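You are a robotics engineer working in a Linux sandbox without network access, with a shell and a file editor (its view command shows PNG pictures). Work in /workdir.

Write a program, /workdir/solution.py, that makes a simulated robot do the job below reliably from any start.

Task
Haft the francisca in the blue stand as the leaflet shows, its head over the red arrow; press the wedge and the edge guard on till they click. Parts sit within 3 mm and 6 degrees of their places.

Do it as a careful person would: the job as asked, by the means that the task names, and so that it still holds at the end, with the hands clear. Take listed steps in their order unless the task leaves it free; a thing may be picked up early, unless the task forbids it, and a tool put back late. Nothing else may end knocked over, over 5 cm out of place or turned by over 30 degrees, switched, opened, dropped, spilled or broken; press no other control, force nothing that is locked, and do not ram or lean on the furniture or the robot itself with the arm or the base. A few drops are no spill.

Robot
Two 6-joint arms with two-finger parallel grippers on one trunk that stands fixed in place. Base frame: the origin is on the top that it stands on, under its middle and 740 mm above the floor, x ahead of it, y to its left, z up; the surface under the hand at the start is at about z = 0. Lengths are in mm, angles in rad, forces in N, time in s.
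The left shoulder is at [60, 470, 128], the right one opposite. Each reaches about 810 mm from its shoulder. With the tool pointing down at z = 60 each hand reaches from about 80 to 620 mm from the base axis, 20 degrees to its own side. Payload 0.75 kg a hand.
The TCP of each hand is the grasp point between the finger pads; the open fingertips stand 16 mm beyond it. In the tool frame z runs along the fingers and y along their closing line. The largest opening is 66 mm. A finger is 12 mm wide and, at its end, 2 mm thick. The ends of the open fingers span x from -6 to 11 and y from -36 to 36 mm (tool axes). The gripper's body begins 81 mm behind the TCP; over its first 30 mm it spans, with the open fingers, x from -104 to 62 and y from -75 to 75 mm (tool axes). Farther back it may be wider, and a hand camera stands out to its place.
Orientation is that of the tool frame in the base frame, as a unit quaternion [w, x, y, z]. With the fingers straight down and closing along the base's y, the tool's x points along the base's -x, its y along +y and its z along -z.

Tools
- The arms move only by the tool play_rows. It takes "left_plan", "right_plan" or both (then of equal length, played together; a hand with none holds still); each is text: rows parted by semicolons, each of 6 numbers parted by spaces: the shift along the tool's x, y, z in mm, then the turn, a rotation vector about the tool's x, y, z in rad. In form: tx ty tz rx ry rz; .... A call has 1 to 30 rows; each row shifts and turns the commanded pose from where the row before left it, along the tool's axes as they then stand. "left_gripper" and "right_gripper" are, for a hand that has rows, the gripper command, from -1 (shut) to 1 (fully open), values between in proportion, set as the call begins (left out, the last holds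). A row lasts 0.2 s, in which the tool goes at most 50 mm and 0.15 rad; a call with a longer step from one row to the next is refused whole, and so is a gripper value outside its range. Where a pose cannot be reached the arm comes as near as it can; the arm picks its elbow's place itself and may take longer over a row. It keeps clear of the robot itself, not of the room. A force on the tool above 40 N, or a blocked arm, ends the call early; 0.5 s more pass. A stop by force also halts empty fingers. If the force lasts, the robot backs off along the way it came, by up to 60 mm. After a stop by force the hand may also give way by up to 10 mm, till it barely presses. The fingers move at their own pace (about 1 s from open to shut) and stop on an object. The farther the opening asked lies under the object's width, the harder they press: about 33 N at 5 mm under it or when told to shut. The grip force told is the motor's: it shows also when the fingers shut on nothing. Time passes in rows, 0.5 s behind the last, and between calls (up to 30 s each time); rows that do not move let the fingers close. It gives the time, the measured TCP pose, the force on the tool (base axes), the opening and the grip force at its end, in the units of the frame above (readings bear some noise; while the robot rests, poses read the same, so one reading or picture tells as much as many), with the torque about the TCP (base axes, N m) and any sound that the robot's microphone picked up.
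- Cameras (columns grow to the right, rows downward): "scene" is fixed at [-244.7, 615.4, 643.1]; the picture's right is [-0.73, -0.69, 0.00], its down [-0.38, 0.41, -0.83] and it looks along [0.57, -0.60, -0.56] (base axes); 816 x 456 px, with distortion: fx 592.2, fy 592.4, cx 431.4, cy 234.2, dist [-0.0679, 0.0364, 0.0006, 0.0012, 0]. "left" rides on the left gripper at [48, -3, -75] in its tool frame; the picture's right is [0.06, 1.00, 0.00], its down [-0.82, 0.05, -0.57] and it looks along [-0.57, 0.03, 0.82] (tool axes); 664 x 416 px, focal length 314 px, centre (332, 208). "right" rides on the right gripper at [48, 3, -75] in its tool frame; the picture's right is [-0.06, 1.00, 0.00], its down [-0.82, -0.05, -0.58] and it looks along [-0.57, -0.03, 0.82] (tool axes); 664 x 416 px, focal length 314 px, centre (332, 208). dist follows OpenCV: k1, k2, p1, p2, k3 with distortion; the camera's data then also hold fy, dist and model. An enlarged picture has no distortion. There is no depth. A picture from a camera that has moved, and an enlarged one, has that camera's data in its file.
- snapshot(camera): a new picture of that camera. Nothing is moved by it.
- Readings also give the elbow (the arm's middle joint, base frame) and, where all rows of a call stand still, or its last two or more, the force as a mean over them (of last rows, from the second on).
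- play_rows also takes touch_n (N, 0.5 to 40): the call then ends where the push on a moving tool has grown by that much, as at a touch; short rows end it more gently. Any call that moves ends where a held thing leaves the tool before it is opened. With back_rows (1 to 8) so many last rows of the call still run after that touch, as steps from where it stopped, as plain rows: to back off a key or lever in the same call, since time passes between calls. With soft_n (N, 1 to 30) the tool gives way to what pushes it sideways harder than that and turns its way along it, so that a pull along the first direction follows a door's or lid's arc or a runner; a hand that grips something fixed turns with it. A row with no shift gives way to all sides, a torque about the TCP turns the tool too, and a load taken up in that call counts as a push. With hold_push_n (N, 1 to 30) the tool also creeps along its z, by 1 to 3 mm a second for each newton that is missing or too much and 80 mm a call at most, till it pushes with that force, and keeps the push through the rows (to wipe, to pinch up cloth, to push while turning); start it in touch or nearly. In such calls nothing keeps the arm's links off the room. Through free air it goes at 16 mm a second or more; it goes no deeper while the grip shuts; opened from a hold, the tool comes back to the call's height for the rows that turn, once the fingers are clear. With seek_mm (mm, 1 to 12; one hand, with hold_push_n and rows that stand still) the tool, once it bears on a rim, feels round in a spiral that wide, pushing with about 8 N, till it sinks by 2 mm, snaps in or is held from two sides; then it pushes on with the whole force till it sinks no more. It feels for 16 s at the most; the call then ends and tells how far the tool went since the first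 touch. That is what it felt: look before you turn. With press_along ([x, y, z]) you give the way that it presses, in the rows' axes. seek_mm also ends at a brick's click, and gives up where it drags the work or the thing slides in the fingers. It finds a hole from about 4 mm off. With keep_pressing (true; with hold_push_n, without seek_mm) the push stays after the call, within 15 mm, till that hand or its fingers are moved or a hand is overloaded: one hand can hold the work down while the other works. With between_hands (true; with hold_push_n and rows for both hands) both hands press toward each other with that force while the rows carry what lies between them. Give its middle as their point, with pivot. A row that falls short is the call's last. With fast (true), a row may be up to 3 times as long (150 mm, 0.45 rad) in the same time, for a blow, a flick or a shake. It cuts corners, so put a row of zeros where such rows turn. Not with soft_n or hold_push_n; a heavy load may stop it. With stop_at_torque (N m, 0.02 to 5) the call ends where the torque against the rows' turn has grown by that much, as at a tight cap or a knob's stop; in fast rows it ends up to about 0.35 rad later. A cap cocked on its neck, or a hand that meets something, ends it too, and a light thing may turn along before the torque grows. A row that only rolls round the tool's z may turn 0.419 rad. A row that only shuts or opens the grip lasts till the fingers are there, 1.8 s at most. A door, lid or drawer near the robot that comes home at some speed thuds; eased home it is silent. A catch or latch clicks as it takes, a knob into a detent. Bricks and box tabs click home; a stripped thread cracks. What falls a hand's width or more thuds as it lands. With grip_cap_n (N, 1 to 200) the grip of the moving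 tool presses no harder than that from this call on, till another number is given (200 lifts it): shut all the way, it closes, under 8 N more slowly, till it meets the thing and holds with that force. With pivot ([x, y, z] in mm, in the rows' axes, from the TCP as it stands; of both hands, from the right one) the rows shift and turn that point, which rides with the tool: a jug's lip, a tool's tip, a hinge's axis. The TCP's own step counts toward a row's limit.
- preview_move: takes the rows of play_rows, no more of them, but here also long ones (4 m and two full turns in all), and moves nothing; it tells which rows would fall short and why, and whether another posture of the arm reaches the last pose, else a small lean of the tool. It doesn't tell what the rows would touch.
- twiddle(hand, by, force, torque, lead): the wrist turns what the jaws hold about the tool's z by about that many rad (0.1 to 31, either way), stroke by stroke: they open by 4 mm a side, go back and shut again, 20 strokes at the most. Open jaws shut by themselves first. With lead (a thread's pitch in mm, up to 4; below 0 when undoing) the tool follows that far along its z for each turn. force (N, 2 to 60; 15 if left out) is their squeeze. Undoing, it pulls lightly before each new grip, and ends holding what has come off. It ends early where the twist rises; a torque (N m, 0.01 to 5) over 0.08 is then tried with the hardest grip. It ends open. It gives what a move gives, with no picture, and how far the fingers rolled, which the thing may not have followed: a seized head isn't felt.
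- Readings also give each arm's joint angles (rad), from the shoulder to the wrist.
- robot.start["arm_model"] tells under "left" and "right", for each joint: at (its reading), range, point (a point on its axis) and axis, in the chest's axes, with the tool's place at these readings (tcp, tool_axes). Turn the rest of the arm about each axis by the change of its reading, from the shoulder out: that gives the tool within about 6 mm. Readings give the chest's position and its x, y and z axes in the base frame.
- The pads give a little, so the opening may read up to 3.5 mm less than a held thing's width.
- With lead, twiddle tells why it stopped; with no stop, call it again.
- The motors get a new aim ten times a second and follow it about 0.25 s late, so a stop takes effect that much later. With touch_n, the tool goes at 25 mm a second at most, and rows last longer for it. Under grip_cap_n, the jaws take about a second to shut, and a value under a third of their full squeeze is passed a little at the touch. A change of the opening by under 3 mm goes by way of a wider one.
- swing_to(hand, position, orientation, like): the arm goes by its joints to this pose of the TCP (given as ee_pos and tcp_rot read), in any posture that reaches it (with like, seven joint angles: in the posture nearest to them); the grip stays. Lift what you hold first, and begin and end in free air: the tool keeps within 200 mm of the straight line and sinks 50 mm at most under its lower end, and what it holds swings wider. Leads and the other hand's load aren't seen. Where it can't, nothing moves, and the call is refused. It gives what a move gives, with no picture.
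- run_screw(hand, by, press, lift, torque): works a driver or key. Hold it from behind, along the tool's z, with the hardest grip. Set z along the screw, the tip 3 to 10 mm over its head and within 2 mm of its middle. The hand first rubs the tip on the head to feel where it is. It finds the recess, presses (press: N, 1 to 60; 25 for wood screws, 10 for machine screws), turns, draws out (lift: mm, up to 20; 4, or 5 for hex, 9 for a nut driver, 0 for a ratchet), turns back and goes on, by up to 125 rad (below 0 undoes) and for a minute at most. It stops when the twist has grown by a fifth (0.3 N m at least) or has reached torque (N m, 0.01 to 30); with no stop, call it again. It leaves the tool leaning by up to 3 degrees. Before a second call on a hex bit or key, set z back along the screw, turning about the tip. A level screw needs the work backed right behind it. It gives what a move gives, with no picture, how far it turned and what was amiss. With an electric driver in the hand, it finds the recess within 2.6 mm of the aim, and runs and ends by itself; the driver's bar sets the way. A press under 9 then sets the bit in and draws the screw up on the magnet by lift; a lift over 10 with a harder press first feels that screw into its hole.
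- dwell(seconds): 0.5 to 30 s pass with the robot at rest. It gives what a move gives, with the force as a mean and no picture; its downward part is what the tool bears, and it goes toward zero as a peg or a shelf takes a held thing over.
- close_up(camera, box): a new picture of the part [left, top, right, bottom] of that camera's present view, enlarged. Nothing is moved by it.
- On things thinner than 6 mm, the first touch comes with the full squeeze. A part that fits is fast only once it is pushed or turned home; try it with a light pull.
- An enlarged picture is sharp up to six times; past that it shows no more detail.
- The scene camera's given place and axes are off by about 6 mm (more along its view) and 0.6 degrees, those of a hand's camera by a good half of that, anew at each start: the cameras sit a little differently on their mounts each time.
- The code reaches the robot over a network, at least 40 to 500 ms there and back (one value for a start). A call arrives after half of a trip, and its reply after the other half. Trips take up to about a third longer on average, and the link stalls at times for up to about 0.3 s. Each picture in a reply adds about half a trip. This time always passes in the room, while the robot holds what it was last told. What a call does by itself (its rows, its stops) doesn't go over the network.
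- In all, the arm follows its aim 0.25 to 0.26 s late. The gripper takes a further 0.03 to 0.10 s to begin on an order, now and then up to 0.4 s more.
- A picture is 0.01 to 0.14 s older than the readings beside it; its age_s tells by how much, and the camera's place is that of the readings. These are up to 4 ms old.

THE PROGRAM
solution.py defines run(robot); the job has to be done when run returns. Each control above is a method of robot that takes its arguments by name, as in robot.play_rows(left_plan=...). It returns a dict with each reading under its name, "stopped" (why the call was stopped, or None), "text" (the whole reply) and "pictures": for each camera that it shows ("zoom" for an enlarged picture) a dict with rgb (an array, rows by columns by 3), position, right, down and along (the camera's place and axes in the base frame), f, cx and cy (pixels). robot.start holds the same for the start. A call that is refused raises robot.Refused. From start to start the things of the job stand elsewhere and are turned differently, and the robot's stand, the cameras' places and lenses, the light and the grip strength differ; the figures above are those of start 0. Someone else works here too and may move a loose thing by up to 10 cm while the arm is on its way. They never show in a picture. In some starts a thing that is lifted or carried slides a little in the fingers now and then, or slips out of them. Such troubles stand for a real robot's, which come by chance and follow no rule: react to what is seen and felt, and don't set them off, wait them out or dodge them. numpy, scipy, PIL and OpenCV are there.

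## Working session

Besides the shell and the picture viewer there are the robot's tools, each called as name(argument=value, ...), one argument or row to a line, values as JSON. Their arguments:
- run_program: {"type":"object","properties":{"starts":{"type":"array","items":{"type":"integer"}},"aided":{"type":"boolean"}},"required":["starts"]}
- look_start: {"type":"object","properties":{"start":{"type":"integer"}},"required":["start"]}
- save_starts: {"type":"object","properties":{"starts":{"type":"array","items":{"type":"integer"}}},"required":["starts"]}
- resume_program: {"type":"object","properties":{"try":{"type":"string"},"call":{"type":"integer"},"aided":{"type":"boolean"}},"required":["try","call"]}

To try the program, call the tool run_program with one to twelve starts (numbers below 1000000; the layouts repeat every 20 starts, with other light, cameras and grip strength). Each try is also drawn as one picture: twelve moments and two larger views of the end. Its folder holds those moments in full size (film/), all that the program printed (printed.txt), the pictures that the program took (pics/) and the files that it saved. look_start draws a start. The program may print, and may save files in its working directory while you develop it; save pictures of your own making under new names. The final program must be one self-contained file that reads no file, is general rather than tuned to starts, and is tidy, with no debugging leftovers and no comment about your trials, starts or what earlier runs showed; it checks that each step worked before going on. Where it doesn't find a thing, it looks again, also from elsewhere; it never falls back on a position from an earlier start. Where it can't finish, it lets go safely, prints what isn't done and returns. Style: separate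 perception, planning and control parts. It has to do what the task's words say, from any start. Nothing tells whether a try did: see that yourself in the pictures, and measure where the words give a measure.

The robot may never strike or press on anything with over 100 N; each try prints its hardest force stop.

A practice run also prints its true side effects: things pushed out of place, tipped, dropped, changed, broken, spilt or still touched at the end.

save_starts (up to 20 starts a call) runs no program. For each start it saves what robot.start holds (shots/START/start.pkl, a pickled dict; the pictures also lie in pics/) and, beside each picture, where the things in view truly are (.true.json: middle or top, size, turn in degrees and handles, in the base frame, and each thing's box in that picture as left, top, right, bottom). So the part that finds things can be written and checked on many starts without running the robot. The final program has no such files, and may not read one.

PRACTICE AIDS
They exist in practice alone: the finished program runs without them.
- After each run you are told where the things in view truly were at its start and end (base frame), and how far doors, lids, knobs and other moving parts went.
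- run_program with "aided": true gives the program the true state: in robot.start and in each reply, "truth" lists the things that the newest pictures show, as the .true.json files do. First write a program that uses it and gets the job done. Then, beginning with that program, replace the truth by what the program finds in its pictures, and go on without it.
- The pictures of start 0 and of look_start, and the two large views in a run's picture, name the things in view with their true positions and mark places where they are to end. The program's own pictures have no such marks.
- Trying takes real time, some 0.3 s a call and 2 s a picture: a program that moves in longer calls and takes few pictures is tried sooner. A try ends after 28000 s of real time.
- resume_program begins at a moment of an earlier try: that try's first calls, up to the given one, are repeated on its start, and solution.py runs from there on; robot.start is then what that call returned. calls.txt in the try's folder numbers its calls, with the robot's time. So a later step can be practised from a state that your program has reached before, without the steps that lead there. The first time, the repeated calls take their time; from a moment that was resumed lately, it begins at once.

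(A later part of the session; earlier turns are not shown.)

```bash
cd /workdir/dev/src; cat d_fit.py d_paint.py
```

```text
# ======================================================================================
# Perception: fitting the models to the edges in pictures
# ======================================================================================

class Node:
    """A pose in a chain of poses, with a Gaussian prior."""

    def __init__(self, t, mm=1.0, deg=1.0):
        self.t = t.copy()
        self.expect(t, mm, deg)

    def expect(self, t, mm, deg):
        """Sets the prior, with its spreads along and about the axes of the node before it."""
        axes = np.kron(np.eye(2), t[:3, :3])
        self.prior = t.copy()
        self.info = axes.T @ np.diag(1 / np.r_[np.ones(3) * mm, np.ones(3) * deg * DEG] ** 2) @ axes


def chain_pose(chain):
    t = np.eye(4)
    for node in chain:
        t = t @ node.t
    return t


class Body:
    """A mesh at the end of a chain of nodes."""

    def __init__(self, mesh, *chain):
        self.mesh, self.chain = mesh, list(chain)

    @property
    def t(self):
        return chain_pose(self.chain)


class View:
    """A picture without distortion, its camera's chain of nodes, and what blocks the sight."""

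    def __init__(self, picture, chain, blockers=()):
        rgb = picture["rgb"]
        self.f, self.centre = float(picture["f"]), np.array([picture["cx"], picture["cy"]], float) - 0.5
        if "dist" in picture:
            k = np.array([[self.f, 0, self.centre[0]], [0, picture["fy"], self.centre[1]], [0, 0, 1]])
            new = k.copy()
            new[1, 1] = self.f
            rgb = cv2.undistort(rgb, k, np.array(picture["dist"], float), None, new)
        self.rgb, self.size = rgb, np.array(rgb.shape[1::-1])
        self.smooth = cv2.GaussianBlur(rgb.astype(np.float32), (0, 0), 0.8)
        self.chain, self.blockers, self.table = list(chain), list(blockers), None

    @property
    def t(self):
        return chain_pose(self.chain)

    def paints(self):
        return paint_chances(self.smooth, self.table).astype(np.float16)

    def sample(self, layer, points):
        """A layer's values where these points show, 0 outside the picture."""
        pixels, depth = self.project(points)
        at = np.rint(np.clip(pixels, 0, self.size - 1)).astype(int)
        return layer[at[..., 1], at[..., 0]] * (self.inside(pixels) & (depth > 20))

    def freeze(self, node):
        """Keeps the view usable after the robot has moved on, with its camera at this node."""
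        self.chain, self.blockers = [node], [Body(body.mesh, Node(body.t)) for body in self.blockers]
        return self

    def pixels(self, local):
        return local[..., :2] / np.maximum(local[..., 2:], 1.0) * self.f + self.centre

    def project(self, points):
        local = apply(inv(self.t), points)
        return self.pixels(local), local[..., 2]

    def rays(self, pixels):
        local = (np.asarray(pixels, float) - self.centre) / self.f
        return np.concatenate([local, np.ones_like(local[..., :1])], -1) @ self.t[:3, :3].T

    def on_level(self, pixels, z):
        d, origin = self.rays(pixels), self.t[:3, 3]
        return origin + d * ((z - origin[2]) / np.minimum(d[..., 2], -1e-3))[..., None]

    def inside(self, pixels, border=0):
        return ((pixels >= border) & (pixels <= self.size - 1 - border)).all(-1)

    def may_show(self, body):
        pixel, depth = self.project(apply(body.t, body.mesh.middle))
        if depth < body.mesh.radius * 1.2:
            return depth > -body.mesh.radius
        return bool(self.inside(pixel, -1.5 * self.f * body.mesh.radius / (depth - body.mesh.radius)))

    def facing(self, body):
        """A body's points in the camera's axes, and which of its triangles face the camera."""
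        rel = inv(self.t) @ body.t
        return apply(rel, body.mesh.v), body.mesh.normal @ inv(rel)[:3, 3] > body.mesh.offset

    def triangles(self, bodies):
        found = [np.zeros((0, 3, 3))]
        for body in bodies:
            if self.may_show(body):
                local, front = self.facing(body)
                found.append(local[body.mesh.f[front]])
        return np.vstack(found)

    def shows(self, points, bodies=(), border=4):
        local = apply(inv(self.t), points)
        seen = (local[:, 2] > 20) & self.inside(self.pixels(local), border)
        seen[seen] = ~hidden(local[seen], self.triangles([*bodies, *self.blockers]))
        return seen


def hidden(points, triangles, slack=1.0):
    """Which points (camera axes) lie more than slack behind one of the triangles."""
    if not len(points) or not len(triangles):
        return np.zeros(len(points), bool)
    flat = points[:, :2] / points[:, 2:]
    depth = triangles[:, :, 2]
    corner = triangles[:, :, :2] / np.maximum(depth, 1.0)[:, :, None]
    near = (depth.max(1) > 0) & (depth.min(1) < points[:, 2].max())
    near &= (depth.min(1) < 1) | ((corner.max(1) > flat.min(0)) & (corner.min(1) < flat.max(0))).all(1)
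    a, b, c = (triangles[near, i] for i in range(3))
    sides = [cross(b, a), cross(c, b), cross(a, c)]
    rays = (points / np.linalg.norm(points, axis=1, keepdims=True)).astype(np.float32)
    within = rays @ sides[0].T.astype(np.float32) >= 0
    for side in sides[1:]:
        within &= rays @ side.T.astype(np.float32) >= 0
    i, k = np.nonzero(within)
    normal = sum(sides)[k]
    reach = (normal * a[k]).sum(1) / np.maximum((normal * rays[i]).sum(1), 1e-9)
    out = np.zeros(len(points), bool)
    out[i[reach < np.linalg.norm(points[i], axis=1) - slack]] = True
    return out


def edge_points(view, body, triangles, count):
    """Points on a body's visible edges (camera axes), their normals in the picture, their spacing."""
    mesh = body.mesh
    local, front = view.facing(body)
    fronts = front[mesh.sides].sum(1)
    edges = mesh.edges[(fronts == 1) | (fronts == 2) & mesh.sharp]
    edges = edges[(local[edges, 2] > 10).all(1)]
    a, b = local[edges[:, 0]], local[edges[:, 1]]
    pa, pb = view.pixels(a), view.pixels(b)
    keep = ((np.maximum(pa, pb) > 0) & (np.minimum(pa, pb) < view.size)).all(1)
    a, b, along = a[keep], b[keep], (pb - pa)[keep]
    length = np.linalg.norm(along, axis=1) + 1e-9
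    total = np.minimum(length, view.size[0]).sum()
    if total < 10:
        return np.zeros((0, 3)), np.zeros((0, 2)), 1.0
    spacing = max(total / count, 2.5)
    ends = np.cumsum(length)
    at = np.arange(spacing / 2, ends[-1], spacing)
    k = np.searchsorted(ends, at)
    share = ((ends[k] - at) / length[k])[:, None]
    points = a[k] * share + b[k] * (1 - share)
    normals = along[k][:, ::-1] * [1, -1] / length[k, None]
    seen = view.inside(view.pixels(points), 3)
    seen[seen] = ~hidden(points[seen], triangles)
    return points[seen], normals[seen], spacing


def edge_peaks(view, pixels, normals, reach, keep=4):
    """Offsets along the normals, and strengths (0 to 1), of the picture's edges near these pixels."""
    stride = max(1.0, reach / 30)
    offsets = np.arange(-np.ceil(reach / stride) - 2, np.ceil(reach / stride) + 3) * stride
    line = pixels[:, None] + normals[:, None] * offsets[None, :, None]
    profile = 0
    for side in (-2.0, 0.0, 2.0):
        at = (line + normals[:, None, ::-1] * [side, -side]).astype(np.float32)
        profile = profile + cv2.remap(view.smooth, at, None, cv2.INTER_LINEAR, borderMode=cv2.BORDER_REPLICATE) / 3
    slope = np.linalg.norm(profile[:, 2:] - profile[:, :-2], axis=2) / 2
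    slope *= 80 / (30 + profile[:, 1:-1].mean(2))
    before, mid, after = slope[:, :-2], slope[:, 1:-1], slope[:, 2:]
    power = np.where((mid >= before) & (mid > after), mid ** 2 / (mid ** 2 + 9.0), 0)
    fine = offsets[2:-2] + stride * np.clip((after - before) / (2 * (2 * mid - before - after) + 1e-6), -0.5, 0.5)
    best = np.argsort(-power, axis=1)[:, :keep]
    return np.take_along_axis(fine, best, 1), np.take_along_axis(power, best, 1)


class Match:
    """The edges of one body in one view, with how they move with the free nodes."""

    def __init__(self, view, body, triangles, free, reach_mm, count):
        self.view, self.body = view, body
        self.points, self.normals, spacing = edge_points(view, body, triangles, count)
        self.count = len(self.points)
        if not self.count:
            return
        p, n = self.points, self.normals
        self.scale = view.f / np.median(p[:, 2])
        self.reach = float(np.clip(reach_mm * self.scale, 3, 90))
        self.offsets, self.power = edge_peaks(view, view.pixels(p), n, self.reach)
        self.noise = 0.5 + 0.06 * self.scale
        self.weight = min(1.0, spacing / 25) / (0.35 ** 2 + (0.12 * self.scale) ** 2)
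        camera = view.t
        pull = np.c_[n, -(n * p[:, :2]).sum(1) / p[:, 2]] * (view.f / p[:, 2:]) @ camera[:3, :3].T
        world = apply(camera, p)
        self.jac = np.zeros((self.count, 6 * len(free)))
        for sign, chain in ((1, body.chain), (-1, view.chain)):
            frame = np.eye(4)
            for node in chain:
                frame = frame @ node.t
                if node in free:
                    k, g = 6 * free.index(node), pull @ frame[:3, :3]
                    self.jac[:, k:k + 6] += sign * np.c_[g, cross(apply(inv(frame), world), g)]

    def assign(self, change, width):
        """Each point's wanted offset and how sure that is, for a tolerance from 1 (wide) to 0 (tight)."""
        sigma = self.noise * (max(self.reach / 2, self.noise) / self.noise) ** width
        miss = (self.offsets - (self.jac @ change)[:, None]) / sigma
        like = self.power * np.exp(-0.5 * miss ** 2)
        total = like.sum(1)
        self.support = like.max(1)
        return (like * self.offsets).sum(1) / (total + 1e-9), total / (total + 0.25) * (self.noise / sigma) ** 0.7


class Fit:
    """Moves the free nodes so that the bodies' edges fall on the edges in the views."""

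    def __init__(self, views, bodies, free, reaches=(6, 3, 1.2), others=(), count=260):
        self.free = free = list(free)
        for reach in reaches:
            self.matches = []
            for view in views:
                triangles = view.triangles(dict.fromkeys([*bodies, *others, *view.blockers]))
                found = [Match(view, b, triangles, free, reach, count) for b in bodies if view.may_show(b)]
                self.matches += [m for m in found if m.count]
            prior = np.zeros((6 * len(free),) * 2)
            for k, node in enumerate(free):
                prior[6 * k:6 * k + 6, 6 * k:6 * k + 6] = node.info
            home = np.concatenate([gap(node.t, node.prior) for node in free] + [[]])
            change = np.zeros(len(home))
            for width in (1, 0.85, 0.7, 0.55, 0.4, 0.25, 0.1, 0, 0):
                self.info, pull = prior.copy(), prior @ home
                for m in self.matches:
                    want, sure = m.assign(change, width)
                    weighted = m.jac.T * (sure * m.weight)
                    self.info += weighted @ m.jac
                    pull = pull + weighted @ want
                change = np.linalg.solve(self.info, pull)
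            for k, node in enumerate(free):
                node.t = step(node.t, change[6 * k:6 * k + 6])

    def support(self, body=None, view=None):
        """The share of the expected edges that the pictures bear out."""
        parts = [m.support for m in self.matches if body in (None, m.body) and view in (None, m.view)]
        return float(np.concatenate(parts).mean()) if parts else 0.0

    def seen(self, body=None, view=None):
        return sum(m.count for m in self.matches if body in (None, m.body) and view in (None, m.view))

    def covariance(self, node):
        k = 6 * self.free.index(node)
        return np.linalg.inv(self.info)[k:k + 6, k:k + 6]


def edge_maps(view, shrink):
    """How strong the picture's edges are in each of eight directions, at a reduced size."""
    small = cv2.resize(view.smooth, None, fx=1 / shrink, fy=1 / shrink, interpolation=cv2.INTER_AREA)
    gx, gy = (cv2.Sobel(small, cv2.CV_32F, *d) / 8 for d in ((1, 0), (0, 1)))
    gain = (80 / (30 + small.mean(2))) ** 2
    xx, xy, yy = ((a * b).sum(2) * gain for a, b in ((gx, gx), (gx, gy), (gy, gy)))
    maps = []
    for a in np.arange(8) * np.pi / 8:
        across = np.cos(a) ** 2 * xx + np.sin(2 * a) * xy + np.sin(a) ** 2 * yy
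        strength = np.maximum(across - 3 * (xx + yy - across), 0)
        strength = cv2.dilate((strength / (strength + 12)).astype(np.float32), np.ones((2, 2)))
        maps.append(cv2.GaussianBlur(strength, (0, 0), 0.8))
    return np.array(maps)


def best_shift(view, bodies, span, rolls=(0.0,), others=(), shrink=2.0):
    """The shift (pixels) and roll of the picture that lay the bodies' edges best on its edges."""
    triangles = view.triangles(dict.fromkeys([*bodies, *others, *view.blockers]))
    found = [edge_points(view, b, triangles, 200) for b in bodies if view.may_show(b)]
    if sum(len(f[0]) for f in found) < 20:
        return np.zeros(2), 0.0, 0.0
    pixels = view.pixels(np.vstack([f[0] for f in found])) - view.centre
    normals = np.vstack([f[1] for f in found])
    n = int(np.ceil(span / shrink))
    maps = edge_maps(view, shrink)
    maps = np.pad(maps, ((0, 0), (2 * n, 2 * n), (2 * n, 2 * n)), constant_values=0.2)
    grid = np.arange(-n, n + 1)
    doubt = 0.04 * (grid[:, None] ** 2 + grid ** 2) / n ** 2
    best = (np.zeros(2), 0.0, -1.0)
    for roll in rolls:
        at = np.rint((pixels @ rot_z(roll)[:2, :2].T + view.centre + 0.5) / shrink - 0.5).astype(int) + n
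        at = np.clip(at, 0, np.array(maps.shape[:0:-1]) - 2 * n - 1)
        bins = np.rint((np.arctan2(normals[:, 1], normals[:, 0]) + roll) * 8 / np.pi).astype(int) % 8
        score = sum(maps[k, v:v + 2 * n + 1, u:u + 2 * n + 1] for k, (u, v) in zip(bins, at)) / len(at) - doubt
        v, u = np.unravel_index(score.argmax(), score.shape)
        if score[v, u] > best[2]:
            best = (np.array([u - n, v - n]) * shrink, roll, float(score[v, u]))
    return best


# ======================================================================================
# Perception: telling the materials by their colour
# ======================================================================================

# A colour is log(red / green), log(blue / green) and log(green), each less that of the table.
# A paint covers a stretch of the first two, with a width, and a range of the third.
SHADES = [(WOOD, (-0.02, 0.04), (0.08, -0.14), 0.03, (-1.0, 1.0)),
          (WALNUT, (0.01, 0.17), (0.09, 0.04), 0.03, (-1.6, -0.15)),
          (BLUE, (-0.45, 0.53), (-0.27, 0.42), 0.035, (-1.5, 0.1)),
          (PAPER, (-0.18, 0.30), (-0.16, 0.28), 0.025, (0.1, 1.2)),
          (STEEL, (-0.24, 0.44), (-0.14, 0.30), 0.03, (-1.0, 1.0)),
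          (BLACK, (-0.20, 0.38), (0.02, -0.02), 0.05, (-4.0, -1.1)),
          (BLACK, (-0.75, 0.15), (-0.35, -0.1), 0.1, (-3.0, 0.0)),
          (BRASS, (0.08, -0.42), (0.30, -1.50), 0.08, (-1.8, 0.3)),
          (BRASS, (-0.20, -0.08), (0.06, -0.50), 0.05, (0.0, 1.2)),
          (RUST, (0.24, 0.06), (0.60, -0.80), 0.055, (-2.5, 0.4)),
          (RUST, (0.58, -0.35), (0.85, -0.65), 0.09, (-2.8, -1.0)),
          (RED, (0.58, 0.28), (1.15, 0.18), 0.08, (-2.0, 0.0)),
          (RED, (0.72, 0.05), (1.02, -0.08), 0.10, (-2.8, -0.8))]


def colours(rgb):
    red, green, blue = np.moveaxis(np.log(rgb + np.float32(4)), -1, 0)
    return np.stack([red - green, blue - green, green], -1)


def paint_chances(rgb, table):
    """For each paint and pixel, the chance that the pixel shows that paint."""
    u, v, light = np.moveaxis(colours(rgb) - np.float32(table), -1, 0)
    noise = (1.2 / (rgb[..., 1] + 4)) ** 2
    like = np.zeros((RED + 1, *u.shape), np.float32)
    for paint, (u0, v0), (u1, v1), width, (low, high) in SHADES:
        du, dv = u1 - u0, v1 - v0
        along = np.clip(((u - u0) * du + (v - v0) * dv) / (du * du + dv * dv), 0, 1)
        miss = ((u - u0 - along * du) ** 2 + (v - v0 - along * dv) ** 2) / (width ** 2 + noise)
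        miss += ((light - np.clip(light, low, high)) / 0.2) ** 2
        like[paint] = np.maximum(like[paint], (1 + miss / 6) ** -4)
    return like / (like.sum(0) + 0.002)


def silhouette(shape, triangles):
    """A mask of these triangles, given in pixels."""
    mask = np.zeros(shape, np.uint8)
    for corners in np.rint(np.clip(triangles, -4000, 4000) * 8).astype(np.int32):
        cv2.fillConvexPoly(mask, corners, 1, cv2.LINE_8, 3)
    return mask


def covered(view, bodies, grow):
    """The pixels of a view that these bodies take up, with a border of grow mm."""
    mask = np.zeros(view.rgb.shape[:2], bool)
    for body in bodies:
        triangles = view.triangles([body])
        triangles = triangles[(triangles[:, :, 2] > 10).all(1)]
        if len(triangles):
            size = 2 * int(grow * view.f / np.median(triangles[:, :, 2])) + 3
            mask |= cv2.dilate(silhouette(mask.shape, view.pixels(triangles)), np.ones((size, size))) > 0
    return mask


class Patch:
    """What speaks for and against a paint round a point, seen square on from a view's camera."""

    SCALE = 1.25

    def __init__(self, view, point, radius, paint, explained, blockers):
        local = apply(inv(view.t), point)
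        turn, self.size = turn_onto(Z, local), 2 * int(radius * self.SCALE)
        self.from_room, self.f = inv(view.t @ pose(rot=turn)), self.SCALE * np.linalg.norm(local)
        across = (np.arange(self.size) - self.size / 2) / self.f
        rays = np.dstack([*np.meshgrid(across, across), np.ones((self.size, self.size))]) @ turn.T
        weights = np.float32([-1] * BLACK + [0] + [-0.2] * 3)
        weights[paint] = 1
        weights[RUST] = {RED: 0.4, WALNUT: 0.8}.get(paint, weights[RUST])
        at, free = view.pixels(rays * 100).astype(np.float32), ~covered(view, explained, 1.5)
        evidence, self.open = (cv2.remap(layer * free, at, None, cv2.INTER_LINEAR)
                               for layer in (np.tensordot(weights, view.paints, 1), 1 - np.float32(view.paints[BLACK])))
        coarse = rays[2::4, 2::4]
        blocked = hidden(coarse.reshape(-1, 3) * np.linalg.norm(local), view.triangles([*blockers, *view.blockers]), 40)
        clear = cv2.resize(np.float32(~blocked.reshape(coarse.shape[:2])), evidence.shape)
        self.evidence, self.open = evidence * clear, self.open * clear

    def pixels(self, points):
        local = apply(self.from_room, points)
        return local[..., :2] / local[..., 2:] * self.f + self.size / 2

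    def outline(self, mesh, t):
        """A mesh's silhouette and the patch's pixel at its corner."""
        front = mesh.normal @ inv(self.from_room @ t)[:3, 3] > mesh.offset
        pixels = self.pixels(apply(t, mesh.v))
        corner = np.floor(pixels.min(0))
        shape = np.ceil(pixels.max(0) - corner).astype(int)[::-1] + 1
        return silhouette(shape, (pixels - corner)[mesh.f[front]]).astype(np.float32), corner

    def sums(self, layer, mesh, t, shifts):
        """The sums of a layer (in square mm) over the silhouettes of a mesh at a pose with each shift."""
        mask, corner = self.outline(mesh, t)
        middle = apply(t, mesh.middle)
        at = np.rint(corner + self.pixels(middle + shifts) - self.pixels(middle)).astype(int)
        low, size = at.min(0) - 1, np.ptp(at, axis=0) + mask.shape[::-1] + 2
        window = cv2.warpAffine(layer, np.c_[np.eye(2), -low].astype(float), tuple(size), flags=cv2.INTER_NEAREST)
        sums = cv2.dilate(cv2.matchTemplate(window, mask, cv2.TM_CCORR), np.ones((3, 3)))
        return sums[at[:, 1] - low[1], at[:, 0] - low[0]] / self.SCALE ** 2

    def agreement(self, mesh, t):
        """How well (-1 to 1) the paint fills a mesh's silhouette, and the share of that which is in sight."""
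        whole, seen, paint = (self.sums(layer, mesh, t, np.zeros((1, 3)))[0]
                              for layer in (np.ones_like(self.open), self.open, self.evidence))
        return paint / max(seen, 1.0), seen / max(whole, 1.0)
```

```bash
cd /workdir/dev/src; cat e_world.py f_eyes.py
```

```text
# ======================================================================================
# What is known of the robot and the room
# ======================================================================================

class Calibration:
    """How a hand truly stands for its joint readings: a Kalman filter on its offsets.

    The state holds six joint offsets, the offset of the arm's base, that of the tool,
    and an offset of the tool that holds only near the posture at which it was seen.
    """

    SPREAD = np.r_[np.array([1.0, 1.0, 1.0, 2.5, 2.0, 3.0]) * DEG,
                   [6.0] * 3, [0.4 * DEG] * 3, [0.4] * 3, [0.3 * DEG] * 3, [0.8] * 3, [0.25 * DEG] * 3]

    def __init__(self, side):
        self.side, self.mean, self.cov = side, np.zeros(24), np.diag(self.SPREAD ** 2)

    def frames(self):
        shoulder = pose(SHOULDER[self.side])
        return step(shoulder, self.mean[6:12]) @ inv(shoulder), step(pose(), self.mean[12:18] + self.mean[18:])

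    def tool(self, q):
        base, tool = self.frames()
        return base @ forward(self.side, q + self.mean[:6]) @ tool

    def joints(self, t):
        base, tool = self.frames()
        return inverse(self.side, inv(base) @ t @ inv(tool)) - self.mean[:6]

    def slopes(self, q):
        t = self.tool(q)
        base = np.eye(6)
        base[:3, 3:] = cross(np.eye(3), t[:3, 3] - SHOULDER[self.side]).T
        own = np.kron(np.eye(2), t[:3, :3].T)
        return np.hstack([own @ jacobian(self.side, q + self.mean[:6]), own @ base, np.eye(6), np.eye(6)])

    def node(self, node, q):
        """Sets a node to the tool's pose, with its uncertainty."""
        slopes = self.slopes(q)
        node.t = node.prior = self.tool(q)
        node.info = np.linalg.inv(slopes @ self.cov @ slopes.T)

    def learn(self, node, q, covariance):
        """Takes over what a fit has made of the tool's node."""
        gain = self.cov @ self.slopes(q).T @ node.info
        self.mean = self.mean + gain @ gap(node.prior, node.t)
        self.cov = self.cov - gain @ (np.linalg.inv(node.info) - covariance) @ gain.T
        self.node(node, q)

    def travel(self, way, spread=1.0):
        """Lets the local offset fade over a way of the joints (rad)."""
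        keep = np.r_[np.ones(18), np.full(6, np.exp(-way / 0.6))]
        self.mean = self.mean * keep
        self.cov = self.cov * np.outer(keep, keep) + np.diag((1 - keep ** 2) * (spread * self.SPREAD) ** 2)


class ArmState:
    """An arm as it stands now: joint readings, true tool pose, opening, and what it holds."""

    def __init__(self, side, reading, picture):
        self.side, self.calibration, self.held, self.q = side, Calibration(side), None, None
        self.node, self.fingers = Node(pose()), [Node(pose()), Node(pose())]
        self.links = [Node(pose()), Node(pose()), self.node]
        self.tips = [Body(mesh, self.node, finger) for mesh, finger in zip(FINGER_TIPS, self.fingers)]
        self.roots = [Body(mesh, self.node, finger) for mesh, finger in zip(FINGER_ROOTS, self.fingers)]
        self.bodies = [Body(mesh, link) for mesh, link in zip(LINK_MESHES, self.links)]
        self.update(reading)
        self.told_mount = inv(forward(side, self.q)) @ camera_pose(picture)
        self.mount = Node(self.told_mount, 3, 0.3)

    def update(self, reading):
        w, x, y, z = reading[self.side + "_tcp_rot"]
        self.width = float(reading[self.side + "_gripper_width"])
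        self.force = np.array(reading[self.side + "_force"], float)
        self.move(pose(reading[self.side + "_ee_pos"], Rotation.from_quat([x, y, z, w]).as_matrix()))

    def move(self, told):
        q = inverse(self.side, told)
        if self.q is not None:
            self.calibration.travel(np.abs(q - self.q).max(), 2.5 if self.held and self.held.kind == "head" else 1.0)
        self.q = q
        self.calibration.node(self.node, q)
        self.links[0].t, self.links[1].t, _ = arm_frames(self.side, self.posture)
        for finger, sign in zip(self.fingers, (1, -1)):
            finger.t = pose((0, sign * self.width / 2, 0))

    @property
    def t(self):
        return self.node.t

    @property
    def doubt(self):
        """The spread (rad) of the tool's orientation."""
        return np.sqrt(np.diag(np.linalg.inv(self.node.info))[3:].max())

    @property
    def posture(self):
        """The joint angles at which a flawless arm would have its tool where this one's is."""
        return inverse(self.side, self.t)

    def solids(self):
        return arm_solids(self.side, self.t, self.width)


def arm_solids(side, tool, opening):
    half = opening / 2 + 24
    fingers = [Solid(-26, 32, -half, half, -81, -30), Solid(-12, 16, -half + 6, half - 6, -30, 16)]
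    frames = (*arm_frames(side, inverse(side, tool))[:2], tool, tool)
    return [solid.moved(t) for t, solids in zip(frames, LINK_SOLIDS + (fingers,)) for solid in solids]


class Part(Body):
    """One of the things to be put together. Its pose hangs from the room, a hand or the part that carries it."""

    def __init__(self, kind, base, home, gates, out=Z):
        """Its seat is the pose home on a base, entered against out through openings at the distances in gates."""
        self.kind, self.node = kind, Node(pose())
        super().__init__(MESHES[kind], self.node)
        self.base, self.home, self.gates, self.out = base, home, gates, out
        self.paint, self.known, self.fitted, self.moves = self.mesh.paint[0], False, False, 0

    def put(self, t, parents=(), mm=1.0, deg=1.0):
        """Sets the part's pose in the room, from now on riding with the parents."""
        self.chain, self.known = [*parents, self.node], True
        self.node.t = inv(chain_pose(parents)) @ t
        self.node.expect(self.node.t, mm, deg)

    def solids(self, t=None):
        return [solid.moved(self.t if t is None else t) for solid in SOLIDS[self.kind]]

    def seat(self, short=0.0):
        """The part's pose this far short of its seat, on its base as that stands or is going to."""
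        pending = isinstance(self.base, Part) and not self.base.fitted
        return (self.base.seat() if pending else self.base.t) @ shifted(self.home, short * self.out)

    def relabel(self, symmetry):
        self.node.t = self.node.t @ symmetry
        self.node.prior = self.node.prior @ symmetry
        axes = np.kron(np.eye(2), symmetry[:3, :3])
        self.node.info = axes.T @ self.node.info @ axes

    def mount(self, short=0.0):
        """Takes the part to sit on its base, this far short of its seat, with the play that it has there."""
        self.put(self.seat(short), self.base.chain)
        tilt = 0.8 if self.kind == "haft" else 2.0
        self.node.expect(self.node.t, 0.7 + 1.5 * self.out, [tilt, tilt, 4])


def assembly(stand):
    """The parts in the leaflet's order."""
    def on_haft(kind, z, levels):
        return Part(kind, haft, pose((0, 0, z)), [level - z - MESHES[kind].low[2] for level in levels])
    haft = Part("haft", stand, pose((0, 0, -44), rot_z(-np.pi / 2)), [60.0])
    sleeves = [on_haft(kind, z, (HAFT_TIP, HAFT_SHOULDER)) for kind, z in (("ring", 75), ("grip", 127), ("ring", 179))]
    collar, head, wedge = (on_haft(kind, z, [HAFT_TIP]) for kind, z in (("collar", 249.5), ("head", 263.5), ("wedge", 287)))
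    return [haft, *sleeves, collar, head, wedge, Part("guard", head, pose((116, 0, 39), rot_y(np.pi / 2)), [19.0], X)]


class World:
    def __init__(self, reading, pictures):
        self.arms = {side: ArmState(side, reading, pictures[side]) for side in HANDS}
        self.scene = Node(camera_pose(pictures["scene"]), 10, 0.8)
        self.stand, self.leaflet, self.unknown, self.sounds = Node(pose()), None, [], []
        self.fixtures = [Body(mesh, self.stand) for mesh in FIXTURES.values()]
        self.trunk = Body(TRUNK_MESH)
        self.parts = assembly(self.fixtures[0])

    def update(self, reading):
        for arm in self.arms.values():
            arm.update(reading)

    def known_parts(self, but=()):
        return [part for part in self.parts if part.known and part not in but]

    def explained(self, paint, but=()):
        """The known things that could be taken for a part of this paint, or hide it."""
        return self.known_parts(but) + [Body(ARROW, self.stand)] * int(paint == RED)

    def fixture_solids(self):
        return [solid.moved(self.stand.t) for solid in FIXTURE_SOLIDS]

    def fixed_solids(self):
        leaflet = [solid.moved(self.leaflet.t) for solid in LEAFLET_SOLIDS] if self.leaflet else []
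        return [TABLE, *WALLS, *TRUNK, *ARM_BASES, *leaflet, *self.fixture_solids()]

    def ground(self, points):
        """The height of the table or fixture under each point."""
        heights = np.zeros(len(points))
        for solid in self.fixture_solids():
            top = solid.t[2, 3] + solid.half[2]
            heights = np.maximum(heights, top * (solid.distance(points * [1, 1, 0] + (top - 1) * Z) < 0))
        return heights

    def solids(self, but=()):
        return self.fixed_solids() + self.unknown + [s for part in self.known_parts(but) for s in part.solids()]

    def blockers(self, camera):
        """What may stand in a camera's sight, other than the things of the job."""
        found = [self.trunk] + ([self.leaflet] if self.leaflet else [])
        for side, arm in self.arms.items():
            found += arm.tips + arm.roots + (arm.bodies[:2] if side == camera else arm.bodies)
        return found


def camera_pose(picture):
    u, _, v = np.linalg.svd(np.c_[picture["right"], picture["down"], picture["along"]])
    return pose(picture["position"], u @ v)


# ======================================================================================
# Perception: taking pictures and measuring in them
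# ======================================================================================

class Eyes:
    """Takes pictures, and keeps the table's colour as each camera sees it."""

    SPOTS = spread(0, 500, -440, 440, 0, 26, 45)

    def __init__(self, robot, world):
        self.robot, self.world, self.samples = robot, world, {camera: np.zeros((0, 3)) for camera in (*HANDS, "scene")}

    def chain(self, camera):
        arm = self.world.arms.get(camera)
        return [arm.node, arm.mount] if arm else [self.world.scene]

    def view(self, camera, picture=None):
        picture = picture or self.robot.snapshot(camera=camera)["pictures"][camera]
        arm = self.world.arms.get(camera)
        if arm:
            arm.move(camera_pose(picture) @ inv(arm.told_mount))
        view = View(picture, self.chain(camera), self.world.blockers(camera))
        if len(self.samples[camera]) < 2500:
            spots = self.SPOTS[self.world.ground(self.SPOTS) == 0]
            u, v = np.rint(view.project(spots[view.shows(spots)])[0]).astype(int).T
            self.samples[camera] = np.vstack([self.samples[camera], colours(view.smooth[v, u])])
        view.table = np.median(self.samples[camera], 0) if len(self.samples[camera]) else np.zeros(3)
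        return view

    def zoom(self, camera, points, border=15.0):
        """An enlarged view of these points with a border (mm) round them."""
        lens = self.robot.start["pictures"][camera]
        size = np.array(lens["rgb"].shape[1::-1])
        local = apply(inv(chain_pose(self.chain(camera))), points)
        pixels = local[:, :2] / np.maximum(local[:, 2:], 10) * lens["f"] + [lens["cx"], lens["cy"]]
        span = np.ptp(pixels, axis=0) + 2 * border * lens["f"] / max(local[:, 2].mean(), 10)
        half = size / 2 * np.clip((span / size).max(), 1 / 5, 1)
        middle = np.clip((pixels.min(0) + pixels.max(0)) / 2, half, size - half)
        corners = [int(v) for v in (*(middle - half), *(middle + half))]
        return self.view(camera, self.robot.close_up(camera=camera, box=corners)["pictures"]["zoom"])

    def learn(self, fit):
        """Takes what a fit says of the hands into their calibration."""
        for arm in self.world.arms.values():
            if arm.node in fit.free:
                arm.calibration.learn(arm.node, arm.q, fit.covariance(arm.node))

    def find_mount(self, side, view):
        """Finds how a hand's camera sits from where its finger tips show."""
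        arm = self.world.arms[side]
        shift, _, _ = best_shift(view, arm.tips, 30)
        arm.mount.t = step(arm.mount.t, np.r_[-shift / view.f * 80, 0, 0, 0, 0])
        Fit([view], arm.tips, [arm.mount], (4, 2, 1))

    def locate_hand(self, side, view):
        """Finds a hand's true pose from the fixtures in its camera's view, and tells whether that worked."""
        arm, fixtures = self.world.arms[side], self.world.fixtures
        doubt = arm.doubt
        for span in ([3 * doubt] if doubt > 0.6 * DEG else []) + [2 * DEG]:
            rolls = np.arange(-span, span, 1.5 * DEG) if span > 2 * DEG else [0.0]
            shift, roll, _ = best_shift(view, fixtures, view.f * span * 1.1, rolls, self.world.known_parts())
            turn = view.t[:3, :3] @ [shift[1] / view.f, -shift[0] / view.f, -roll]
            arm.node.t = turned(arm.node.t, turn, view.t[:3, 3])
        fit = Fit([view], fixtures, [arm.node], (10, 5, 2.5, 1.5), self.world.known_parts())
        good = fit.support() > 0.45 and fit.seen() > 100
        if good:
            self.learn(fit)
        arm.calibration.node(arm.node, arm.q)
        return good

    def measure(self, views, bodies, nodes):
        """Fits the bodies and the fixtures, with these nodes and the hands that look free to move."""
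        arms = [arm for arm in self.world.arms.values() if any(view.chain[0] is arm.node for view in views)]
        tips = [tip for arm in arms for tip in arm.tips] if len(arms) > 1 else []
        fit = Fit(views, bodies + self.world.fixtures + tips, [arm.node for arm in arms] + nodes, (5, 3, 1.5, 1),
                  self.world.known_parts())
        return fit

    def paint_fill(self, view, part):
        """How well (-1 to 1) a part's paint fills its outline in a view."""
        others = self.world.known_parts([part])
        patch = Patch(view, apply(part.t, part.mesh.middle), min(part.mesh.radius * 1.3, 90), part.paint, [], others)
        fill, seen = patch.agreement(part.mesh, part.t)
        return fill
```

```bash
cd /workdir/dev/src; cat f_find.py g_plan.py
```

```text
# ======================================================================================
# Perception: finding the things
# ======================================================================================

def frame(x0, x1, y0, y1, z, nx, ny):
    return np.vstack([spread(x0, x1, y0, y1, z, nx, 2), spread(x0, x1, y0, y1, z, 2, ny)])


STAND_MARKS = [(BLUE, 2, spread(-38, 38, -85, 30, 8, 3, 6)), (RED, 1, spread(0, 0, -88, -52, 8, 1, 4)),
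               (WOOD, 1, frame(-62, 62, -127, 72, 0, 4, 6)),
               (WALNUT, 1, frame(-60, 70, 150, 330, 10, 4, 5)), (WOOD, 0.5, frame(-84, 94, 126, 354, 0, 4, 5)),
               (WALNUT, 1, frame(-80, 70, -395, -225, 10, 4, 5)), (WOOD, 0.5, frame(-104, 94, -419, -201, 0, 4, 5))]
LEAFLET_MARKS = [(PAPER, 1, apply(PANEL, frame(-198, 198, 14, 280, 0, 10, 7)[:, [0, 2, 1]])),
                 (PAPER, -1, apply(PANEL, frame(-226, 226, -16, 309, 0, 10, 7)[:, [0, 2, 1]]))]
HALF_CIRCLE = rot_z(np.linspace(-90, 90, 9) * DEG)[:, :, 0]
FOOT_MARKS = [(WOOD, -1, np.vstack([HALF_CIRCLE[1:-1] * 48 + z * Z for z in (8, 22, 36)])),
              (WOOD, 1, np.vstack([HALF_CIRCLE * 56, spread(0, 0, -56, 56, 25, 1, 2)]))]


def best_place(views, marks, xs, ys, yaws):
    """The place on the table at which marks of given paints agree best with the views, and how well (to 1)."""
    places, layers, found = np.array(list(itertools.product(xs, ys, [0.0]))), [], []
    for view in views:
        clear = ~covered(view, view.blockers, 6)
        layers += [(view, (np.float32(view.paints[paint]) * 2 - 1) * clear * weight, clear * abs(weight), points)
                   for paint, weight, points in marks]
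    for yaw in yaws:
        score = sum(view.sample(layer, places[:, None] + points @ rot_z(yaw).T).mean(1) for view, layer, _, points in layers)
        found.append((score.max(), pose(places[score.argmax()], rot_z(yaw))))
    score, t = max(found, key=first)
    return score / (0.3 + sum(view.sample(clear, apply(t, points)).mean() for view, _, clear, points in layers)), t


def set_on_table(node, t, mm, deg):
    node.t = t
    node.expect(t, [mm, mm, 0.1], [0.02, 0.02, deg])


def without(view, body):
    other = copy.copy(view)
    other.blockers = [blocker for blocker in view.blockers if blocker.mesh is not body.mesh]
    return other


def find_stand(world, views):
    """Finds the stand with its boards in views of the scene camera, which is first set right by the trunk's foot."""
    bare, camera = [without(view, world.trunk) for view in views], world.scene
    camera.t = camera.prior
    eye = camera.t[:3, 3]
    score, foot = best_place(bare, FOOT_MARKS, range(-60, 61, 3), range(-60, 61, 3), [np.arctan2(eye[1], eye[0])])
    if score > 0.3:
        camera.t = turned(camera.t, log_rot(turn_onto(foot[:3, 3] - eye, -eye)), eye)
    score, t = best_place(views, STAND_MARKS, range(120, 560, 9), range(-250, 260, 9), np.arange(-40, 41, 2.5) * DEG)
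    set_on_table(world.stand, t, 20, 3)
    Fit(views, world.fixtures, [world.stand], (12, 6))
    fit = Fit(bare, [*world.fixtures, Body(TRUNK_FOOT)], [world.stand, camera], (8, 5, 3))
    return score > 0.3 and fit.support() > 0.35


def find_leaflet(world, views):
    yaws = np.arange(-150, -29, 5) * DEG
    score, t = best_place(views, LEAFLET_MARKS, range(250, 700, 12), range(-500, 510, 12), yaws)
    if score > 0.4:
        world.leaflet = Body(LEAFLET, Node(t))
        set_on_table(world.leaflet.chain[0], t, 20, 4)
        Fit(views, [world.leaflet], world.leaflet.chain, (20, 10, 5))
    return score > 0.4


LYING, ON_END = rot_x(np.pi / 2), rot_y(np.pi / 2)
RESTS = {"haft": [LYING, LYING @ rot_z(np.pi)], "ring": [np.eye(3), LYING], "grip": [np.eye(3), LYING],
         "collar": [np.eye(3), LYING], "head": [LYING, LYING.T], "wedge": [LYING, LYING.T],
         "guard": [np.eye(3), LYING, ON_END]}


def shift_grid(reach, spacing, heights):
    steps = np.arange(-reach, reach + 0.1, spacing)
    return np.array(list(itertools.product(steps, steps, heights)), float)


def lay(mesh, patches, rot, middle, shifts):
    """The best of the shifted places for a mesh that is turned so and rests near the table, with its score."""
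    t = pose(middle - rot @ mesh.middle, rot)
    lowest = apply(t, mesh.v)[:, 2].min()
    t[2, 3] += np.clip(lowest, 0, 24) - lowest
    score = sum(patch.sums(patch.evidence, mesh, t, shifts) for patch in patches)
    score -= 1e6 * (np.clip(lowest, 0, 24) + shifts[:, 2] < -2.5)
    return score.max(), shifted(t, shifts[score.argmax()])


def best_lie(kind, patches, point):
    """The pose in which a part's silhouettes fit the patches best: as it would rest, or tilted from there."""
    mesh, near = MESHES[kind], shift_grid(6, 1.5, (-4, -2, 0, 2, 4))
    wide = shift_grid(3 * int(8 + mesh.radius / 15), 3, (0, 4, 9, 15))
    yaws = np.arange(0, 360 if kind in PLACES else 180, 15) * DEG
    found = []
    for rest in RESTS[kind]:
        _, t = max((lay(mesh, patches, rot_z(yaw) @ rest, point * [1, 1, -9], wide) for yaw in yaws), key=first)
        best = lay(mesh, patches, t[:3, :3], apply(t, mesh.middle), near)
        for axes, angles, share in (([Z], (8, 4), 1.0), ([X, Y, Z], (20, 10, 5), 0.95)):
            for angle in angles:
                for _ in range(4):
                    t = best[1]
                    tried = max((lay(mesh, patches, exp_rot(sign * axis * angle * DEG) @ t[:3, :3],
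                                     apply(t, mesh.middle), near) for axis in axes for sign in (1, -1)), key=first)
                    if tried[0] <= best[0] + 1:
                        break
                    best = tried
            found.append((best[0] - (1 - share) * abs(best[0]), best[1]))
    return max(found, key=first)


class Finder:
    """Gathers views of the table and finds the missing parts in them by colour, outline and edges."""

    def __init__(self, world):
        self.world, self.wide, self.close, self.tried = world, [], [], []
        self.loose, self.blobs = functools.cache(self.unexplained), functools.cache(self.find_blobs)

    def missing(self):
        return [part for part in self.world.parts if not part.known]

    def unexplained(self, view, paint):
        """Where a view shows a paint that no known part accounts for."""
        return (view.paints[paint] > 0.5) & ~covered(view, self.world.explained(paint), 3.5)

    def find_blobs(self, view):
        """Paint and place (at the height of a low part) of the unexplained blots, the largest first."""
        free, found = ~covered(view, [self.world.leaflet] if self.world.leaflet else [], 4), []
        for paint in sorted({part.paint for part in self.missing()}):
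            mask = np.uint8(self.loose(view, paint) & free)
            count, labels = cv2.connectedComponents(cv2.morphologyEx(mask, cv2.MORPH_CLOSE, np.ones((4, 4))))
            areas, us, vs = (np.bincount(labels[rows, columns], weights, count) for weights in (None, columns, rows))
            for k in np.nonzero(areas > 12)[0]:
                point = view.on_level(np.array([us[k], vs[k]]) / areas[k], 18)
                area = areas[k] * (view.project(point)[1] / view.f) ** 2
                if 70 < area < 12000 and -110 < point[0] < 680 and abs(point[1]) < 600:
                    found.append((area, paint, point))
        return [(paint, point) for _, paint, point in sorted(found, key=first, reverse=True)]

    def votes(self, paint, points):
        """For each wide view and point: how much of the paint lies round it, or -1 where it is out of sight."""
        found = []
        for view in self.wide:
            table = cv2.integral(np.uint8(self.loose(view, paint)))
            pixels, depth = view.project(points)
            half = 20 * view.f / np.maximum(depth, 50)[:, None]
            (u0, v0), (u1, v1) = (np.clip(pixels + s * half, 0, view.size).astype(int).T for s in (-1, 1))
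            share = (table[v1, u1] + table[v0, u0] - table[v0, u1] - table[v1, u0]) / (4 * half[:, 0] ** 2)
            found.append(np.where(view.shows(points, self.world.known_parts()) & (depth < 1200), share, -1))
        return np.array(found)

    def sightings(self):
        """The blots that the views agree on: paint, point, and the views that show it."""
        found = []
        for view in self.wide[::-1]:
            for paint, point in self.blobs(view):
                if any(paint == other and np.linalg.norm(point - at) < 20 for other, at, _ in found):
                    continue
                points = view.on_level(view.project(point)[0], np.arange(6.0, 62, 5))
                votes = self.votes(paint, points)
                k = np.where(votes < 0, 0, np.sqrt(np.abs(votes)) - 0.2).sum(0).argmax()
                views = [other for other, vote in zip(self.wide, votes[:, k]) if vote > 0.05]
                if len(views) > 0.55 * (votes[:, k] >= 0).sum():
                    found.append((paint, points[k], views))
        return found

    def sharpest(self, point, views):
        """Up to four views of a point, from unlike sides and enlarged where there are such."""
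        def room(view):
            pixel, depth = view.project(point)
            return view.f / depth * view.inside(pixel, 22 * view.f / depth) + 0.01
        rest = [max([view] + [near for near in self.close if near.chain == view.chain], key=room) for view in views]
        chosen = []
        while rest and len(chosen) < 4:
            view = max(rest, key=lambda v: np.sqrt(room(v)) * min([1.0] + [parting(point, v, c) for c in chosen]))
            rest.remove(view)
            chosen.append(view)
        return chosen

    def identify(self, paint, point, views):
        """Tries the missing parts of a paint at a point, and notes the one that fits."""
        world, parts = self.world, {part.kind: part for part in self.missing() if part.paint == paint}
        kinds = [kind for kind, mesh in MESHES.items() if mesh.paint[0] == paint and (kind in parts or kind not in PLACES)]
        radius = max(MESHES[kind].radius for kind in kinds) * 1.2 + 45
        patches = [Patch(view, point, radius, paint, world.explained(paint), world.known_parts()) for view in views]
        _, t, kind = max(((*best_lie(kind, patches, point), kind) for kind in kinds), key=first)
        fill, seen = np.array([patch.agreement(MESHES[kind], t) for patch in patches]).T
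        if kind not in parts or np.sort(seen)[-2] < 0.5 or fill @ seen < 0.5 * seen.sum():
            return False
        part, cameras = parts[kind], list(dict.fromkeys(view.chain[0] for view in views))
        part.put(t, mm=2.5, deg=7)
        best_guess(views, part, [t], world.known_parts() + world.fixtures, cameras)
        turn_spine(part, views)
        self.loose.cache_clear()
        self.blobs.cache_clear()
        return True

    def solve(self):
        """Places all missing parts that the views tell enough about. Returns the sightings that are left."""
        while self.missing():
            left = self.sightings()
            for paint, point, views in left:
                tried = any(count == len(views) and np.linalg.norm(point - at) < 15 for at, count in self.tried)
                if not tried and max(parting(point, a, b) for a in views for b in views) > 18 * DEG:
                    if self.identify(paint, point, self.sharpest(point, views)):
                        break
                    self.tried.append((point, len(views)))
            else:
                return left
        return []


def parting(point, a, b):
    """The angle between two views of a point."""
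    return angle_between(a.t[:3, 3] - point, b.t[:3, 3] - point)


RIVETS = np.array([[(x + dx, 7.5, 7 + dz) for dx in range(-3, 4) for dz in range(-2, 3)] for x in (-36, 0, 36)])


def spine_evidence(guard, views):
    """Above 0 where the yellow rivets show on the side that is taken for the guard's spine."""
    evidence = 0.5 * guard.t[2, 2]
    for view in views:
        eye = unit(apply(inv(guard.t), view.t[:3, 3]))
        yellow = np.clip(view.table[1] - colours(view.smooth)[..., 1] - 0.1, 0, 0.4)
        for sign in (1, -1):
            rivets = view.sample(yellow, apply(guard.t, RIVETS * [1, np.sign(eye[1]), sign]))
            evidence += sign * rivets.max(1).sum() * min(2 * abs(eye[1]), 1)
    return evidence


def turn_spine(guard, views):
    """Turns the guard's model over where the views tell so: its outline is the same both ways up."""
    if guard.kind == "guard" and spine_evidence(guard, views) < 0:
        guard.put(guard.t @ HALF_TURNS[2], mm=2, deg=5)


def rolls(part):
    """The poses that a part may have if it is an oval tube, which looks much alike when rolled."""
    return [part.t @ pose(rot=rot_z(a * DEG)) for a in ((0, 45, 90, 135) if part.kind in TUBES else (0,))]


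def slips(part, tool):
    """The poses into which a part may have slid or turned between the pads."""
    pad = apply(tool, PAD)
    return rolls(part) + [shifted(turned(part.t, tool[:3, 1] * angle * DEG, pad), tool[:3, :3] @ [x, 0, z])
                          for angle in (0, 12, -12, 25, -25, 40, -40) for x in (0, 8, -8) for z in (0, 8, -8)]


def best_guess(views, part, guesses, others, cameras=()):
    """Fits a part from each guess and leaves it at the fit that the edges bear out best, or at the first."""
    found, starts = [], [camera.t for camera in cameras]
    for k, t in enumerate(guesses):
        part.node.t = part.node.prior = inv(chain_pose(part.chain[:-1])) @ t
        support = Fit(views, [part], [part.node, *cameras], (5, 2.5, 1.2), others, 160).support()
        found.append((support + 0.03 * (k == 0), part.node.t))
        for camera, start in zip(cameras, starts):
            camera.t = start
    support, part.node.t = max(found, key=first)
    part.node.prior = part.node.t
    return support


def lay_flat(world, part):
    """Sets an upright part down flat where it is nearly so, has even ground and leans on no other part."""
    t, mesh = part.t, part.mesh
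    up = t[:3, 2] * np.sign(t[2, 2])
    flat = turned(t, log_rot(turn_onto(up, Z)), t[:3, 3])
    points = apply(flat, mesh.v)
    ground = world.ground(points)
    rise = ground.max() - points[:, 2].min()
    others = [solid for other in world.known_parts([part]) for solid in other.solids()]
    if (angle_between(up, Z) * mesh.radius < 5.5 and np.ptp(ground) < 1 and abs(rise) < 7
            and clearance(apply(t, PART_POINTS[part.kind]), others) > 3):
        part.put(shifted(flat, rise * Z), mm=[3, 3, 0.3], deg=[0.5, 0.5, 8])


# ======================================================================================
# Planning
# ======================================================================================

def finger_points():
    """Points on the finger at +y, as it stands when shut."""
    sections = [(16, -1, 8.8, 0, 1.3), (-34, -16, 19.3, 3.4, 21.7), (-49, -26, 32, 2.5, 26), (-81, -22, 25, 2.5, 26)]
    z, *limits = np.array(sections[::-1]).T
    points = []
    for at in (16, 12, 8, 3, -2, -8, -14, -21, -28, -35, -42, -49, -59, -70):
        x0, x1, y0, y1 = (np.interp(at, z, limit) for limit in limits)
        points += [(x, y, at) for x in np.linspace(x0, x1, 3 if at > -25 else 4) for y in (y0, y1)]
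    return np.array(points)


FINGER_POINTS = finger_points()
LINK_POINTS = [np.vstack([solid.surface(spacing) for solid in solids])
               for solids, spacing in ((UPPER_ARM_SOLIDS[1:], 45), (FOREARM_SOLIDS, 40), (GRIPPER_SOLIDS, 19))]
PART_POINTS = {kind: np.vstack([solid.surface(10) for solid in solids]) for kind, solids in SOLIDS.items()}
FAR = 30.0


def distances(points, solids, far=FAR):
    """Each point's least distance from the solids, up to far."""
    flat = points.reshape(-1, 3)
    least = np.full(len(flat), far)
    columns, low, high = np.ascontiguousarray(flat.T), flat.min(0), flat.max(0)
    for solid in solids:
        reach = np.abs(solid.t[:3, :3]) @ solid.half + far
        a, b = solid.t[:3, 3] - reach, solid.t[:3, 3] + reach
        if (a < high).all() and (b > low).all():
            near = np.nonzero((columns[2] < b[2]) & (columns[1] > a[1]) & (columns[1] < b[1])
                              & (columns[0] > a[0]) & (columns[0] < b[0]) & (columns[2] > a[2]))[0]
            least[near] = np.minimum(least[near], solid.distance(flat[near]))
    return least.reshape(points.shape[:-1])


def clearance(points, solids, far=FAR):
    return distances(points, solids, far).min(-1)


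def hand_clearance(tools, opening, solids, fine=False):
    """The room left round a hand. In fine work a little room at the finger tips counts for more."""
    finger = FINGER_POINTS + np.multiply.outer(opening, Y / 2)[..., None, :]
    gain = np.interp(FINGER_POINTS[:, 2], [-30, 12], [1.2, 4]) if fine else 1.0
    room = np.minimum(*((distances(apply(tools, finger * [1, s, 1]), solids) * gain).min(-1) for s in (1, -1)))
    return np.minimum(room, clearance(apply(tools, LINK_POINTS[2]), solids))


def arm_clearance(side, q, opening, solids, load=None, fine=False):
    """The room left round a whole arm, with the points of its load (tool axes), in these postures."""
    upper, fore, tool = arm_frames(side, q)
    links = np.concatenate([apply(upper, LINK_POINTS[0]), apply(fore, LINK_POINTS[1])], -2)
    room = np.minimum(hand_clearance(tool, opening, solids, fine), clearance(links, solids, FAR + 5) - 5)
    front = LINK_POINTS[2][LINK_POINTS[2][:, 2] > -150]
    if load is not None:
        room = np.minimum(room, clearance(apply(tool, load), solids))
        front = np.vstack([front, load[::4]])
    own = np.minimum(clearance(apply(inv(fore) @ tool, front), FOREARM_SOLIDS[:2]) * 3,
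                     clearance(apply(inv(upper) @ tool, front), UPPER_ARM_SOLIDS))
    return np.where(joint_room(q) < 0, -FAR, np.minimum(room, own))


def line(a, b, spacing=10.0):
    """Poses on the straight way from a to b, both included."""
    turn = log_rot(a[:3, :3].T @ b[:3, :3])
    count = int(max(np.linalg.norm(b[:3, 3] - a[:3, 3]), 200 * np.linalg.norm(turn)) / spacing) + 2
    return np.array([pose(a[:3, 3] + s * (b[:3, 3] - a[:3, 3]), a[:3, :3] @ exp_rot(s * turn))
                     for s in np.linspace(0, 1, count)])


def joint_line(a, b, spacing=0.05):
    return np.linspace(a, b, int(np.abs((b - a) * [1, 1, 0.8, 0.5, 0.5, 0.4]).max() / spacing) + 2)


def smooth(q):
    """Whether the joints follow a row of near poses without a leap or a limit."""
    return joint_room(q).min() >= 0 and np.abs(np.diff(q, axis=0)).max(initial=0) < 0.22


class Router:
    """Finds a way of one arm, in its joints, that keeps clear of the solids."""

    def __init__(self, side, opening, solids, load=None):
        self.room = functools.partial(arm_clearance, side, opening=opening, solids=solids, load=load)
        self.side, self.random = side, np.random.default_rng(0)

    def free(self, a, b):
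        """Whether a leg keeps the margin, which shrinks to the room that there is at the way's ends."""
        q = joint_line(a, b)
        need = np.min([room - 1 + 60 * np.abs(q - end).max(1) for end, room in self.ends], 0)
        return bool((self.room(q) >= np.minimum(need, self.margin)).all())

    def route(self, start, goal):
        start = np.clip(start, JOINT_LOW, JOINT_HIGH)
        self.ends = list(zip((start, goal), self.room(np.array([start, goal]))))
        for self.margin in (27.0, 16.0):
            corners = [start, goal] if self.free(start, goal) else self.search(start, goal)
            if corners:
                corners = self.shorten(corners)
                return np.vstack([joint_line(a, b) for a, b in zip(corners, corners[1:])])
        return None

    def search(self, start, goal):
        """Grows a tree from either end, at first by lifting and backing the hand, till they meet."""
        trees = [[[start]], [[goal]]]
        hints = [(k, inverse(self.side, shifted(t, up * Z - back * t[:3, 2])))
                 for up, back in ((90, 0), (40, 70), (180, 40), (0, 120), (260, 0))
                 for k, t in enumerate(forward(self.side, np.array([start, goal])))]
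        for n in range(400):
            k, q = hints[n] if n < len(hints) else (n % 2, None)
            branch = trees[k][0]
            if q is None:
                branch = trees[k][self.random.integers(len(trees[k]))]
                q = branch[-1] + self.random.normal(size=6) * [0.35, 0.3, 0.35, 0.7, 0.5, 0.7]
            q = np.clip(q, JOINT_LOW, JOINT_HIGH)
            if self.room(q[None])[0] < self.margin or not self.free(branch[-1], q):
                continue
            trees[k].append(branch + [q])
            for other in sorted(trees[1 - k], key=lambda path: np.abs(path[-1] - q).sum())[:3]:
                if self.free(q, other[-1]):
                    return (trees[k][-1] + other[::-1])[::1 - 2 * k]
        return None

    def shorten(self, corners):
        kept, i = [corners[0]], 0
        while i < len(corners) - 1:
            i = next(j for j in range(len(corners) - 1, i, -1) if j == i + 1 or self.free(corners[i], corners[j]))
            kept.append(corners[i])
        return kept
```

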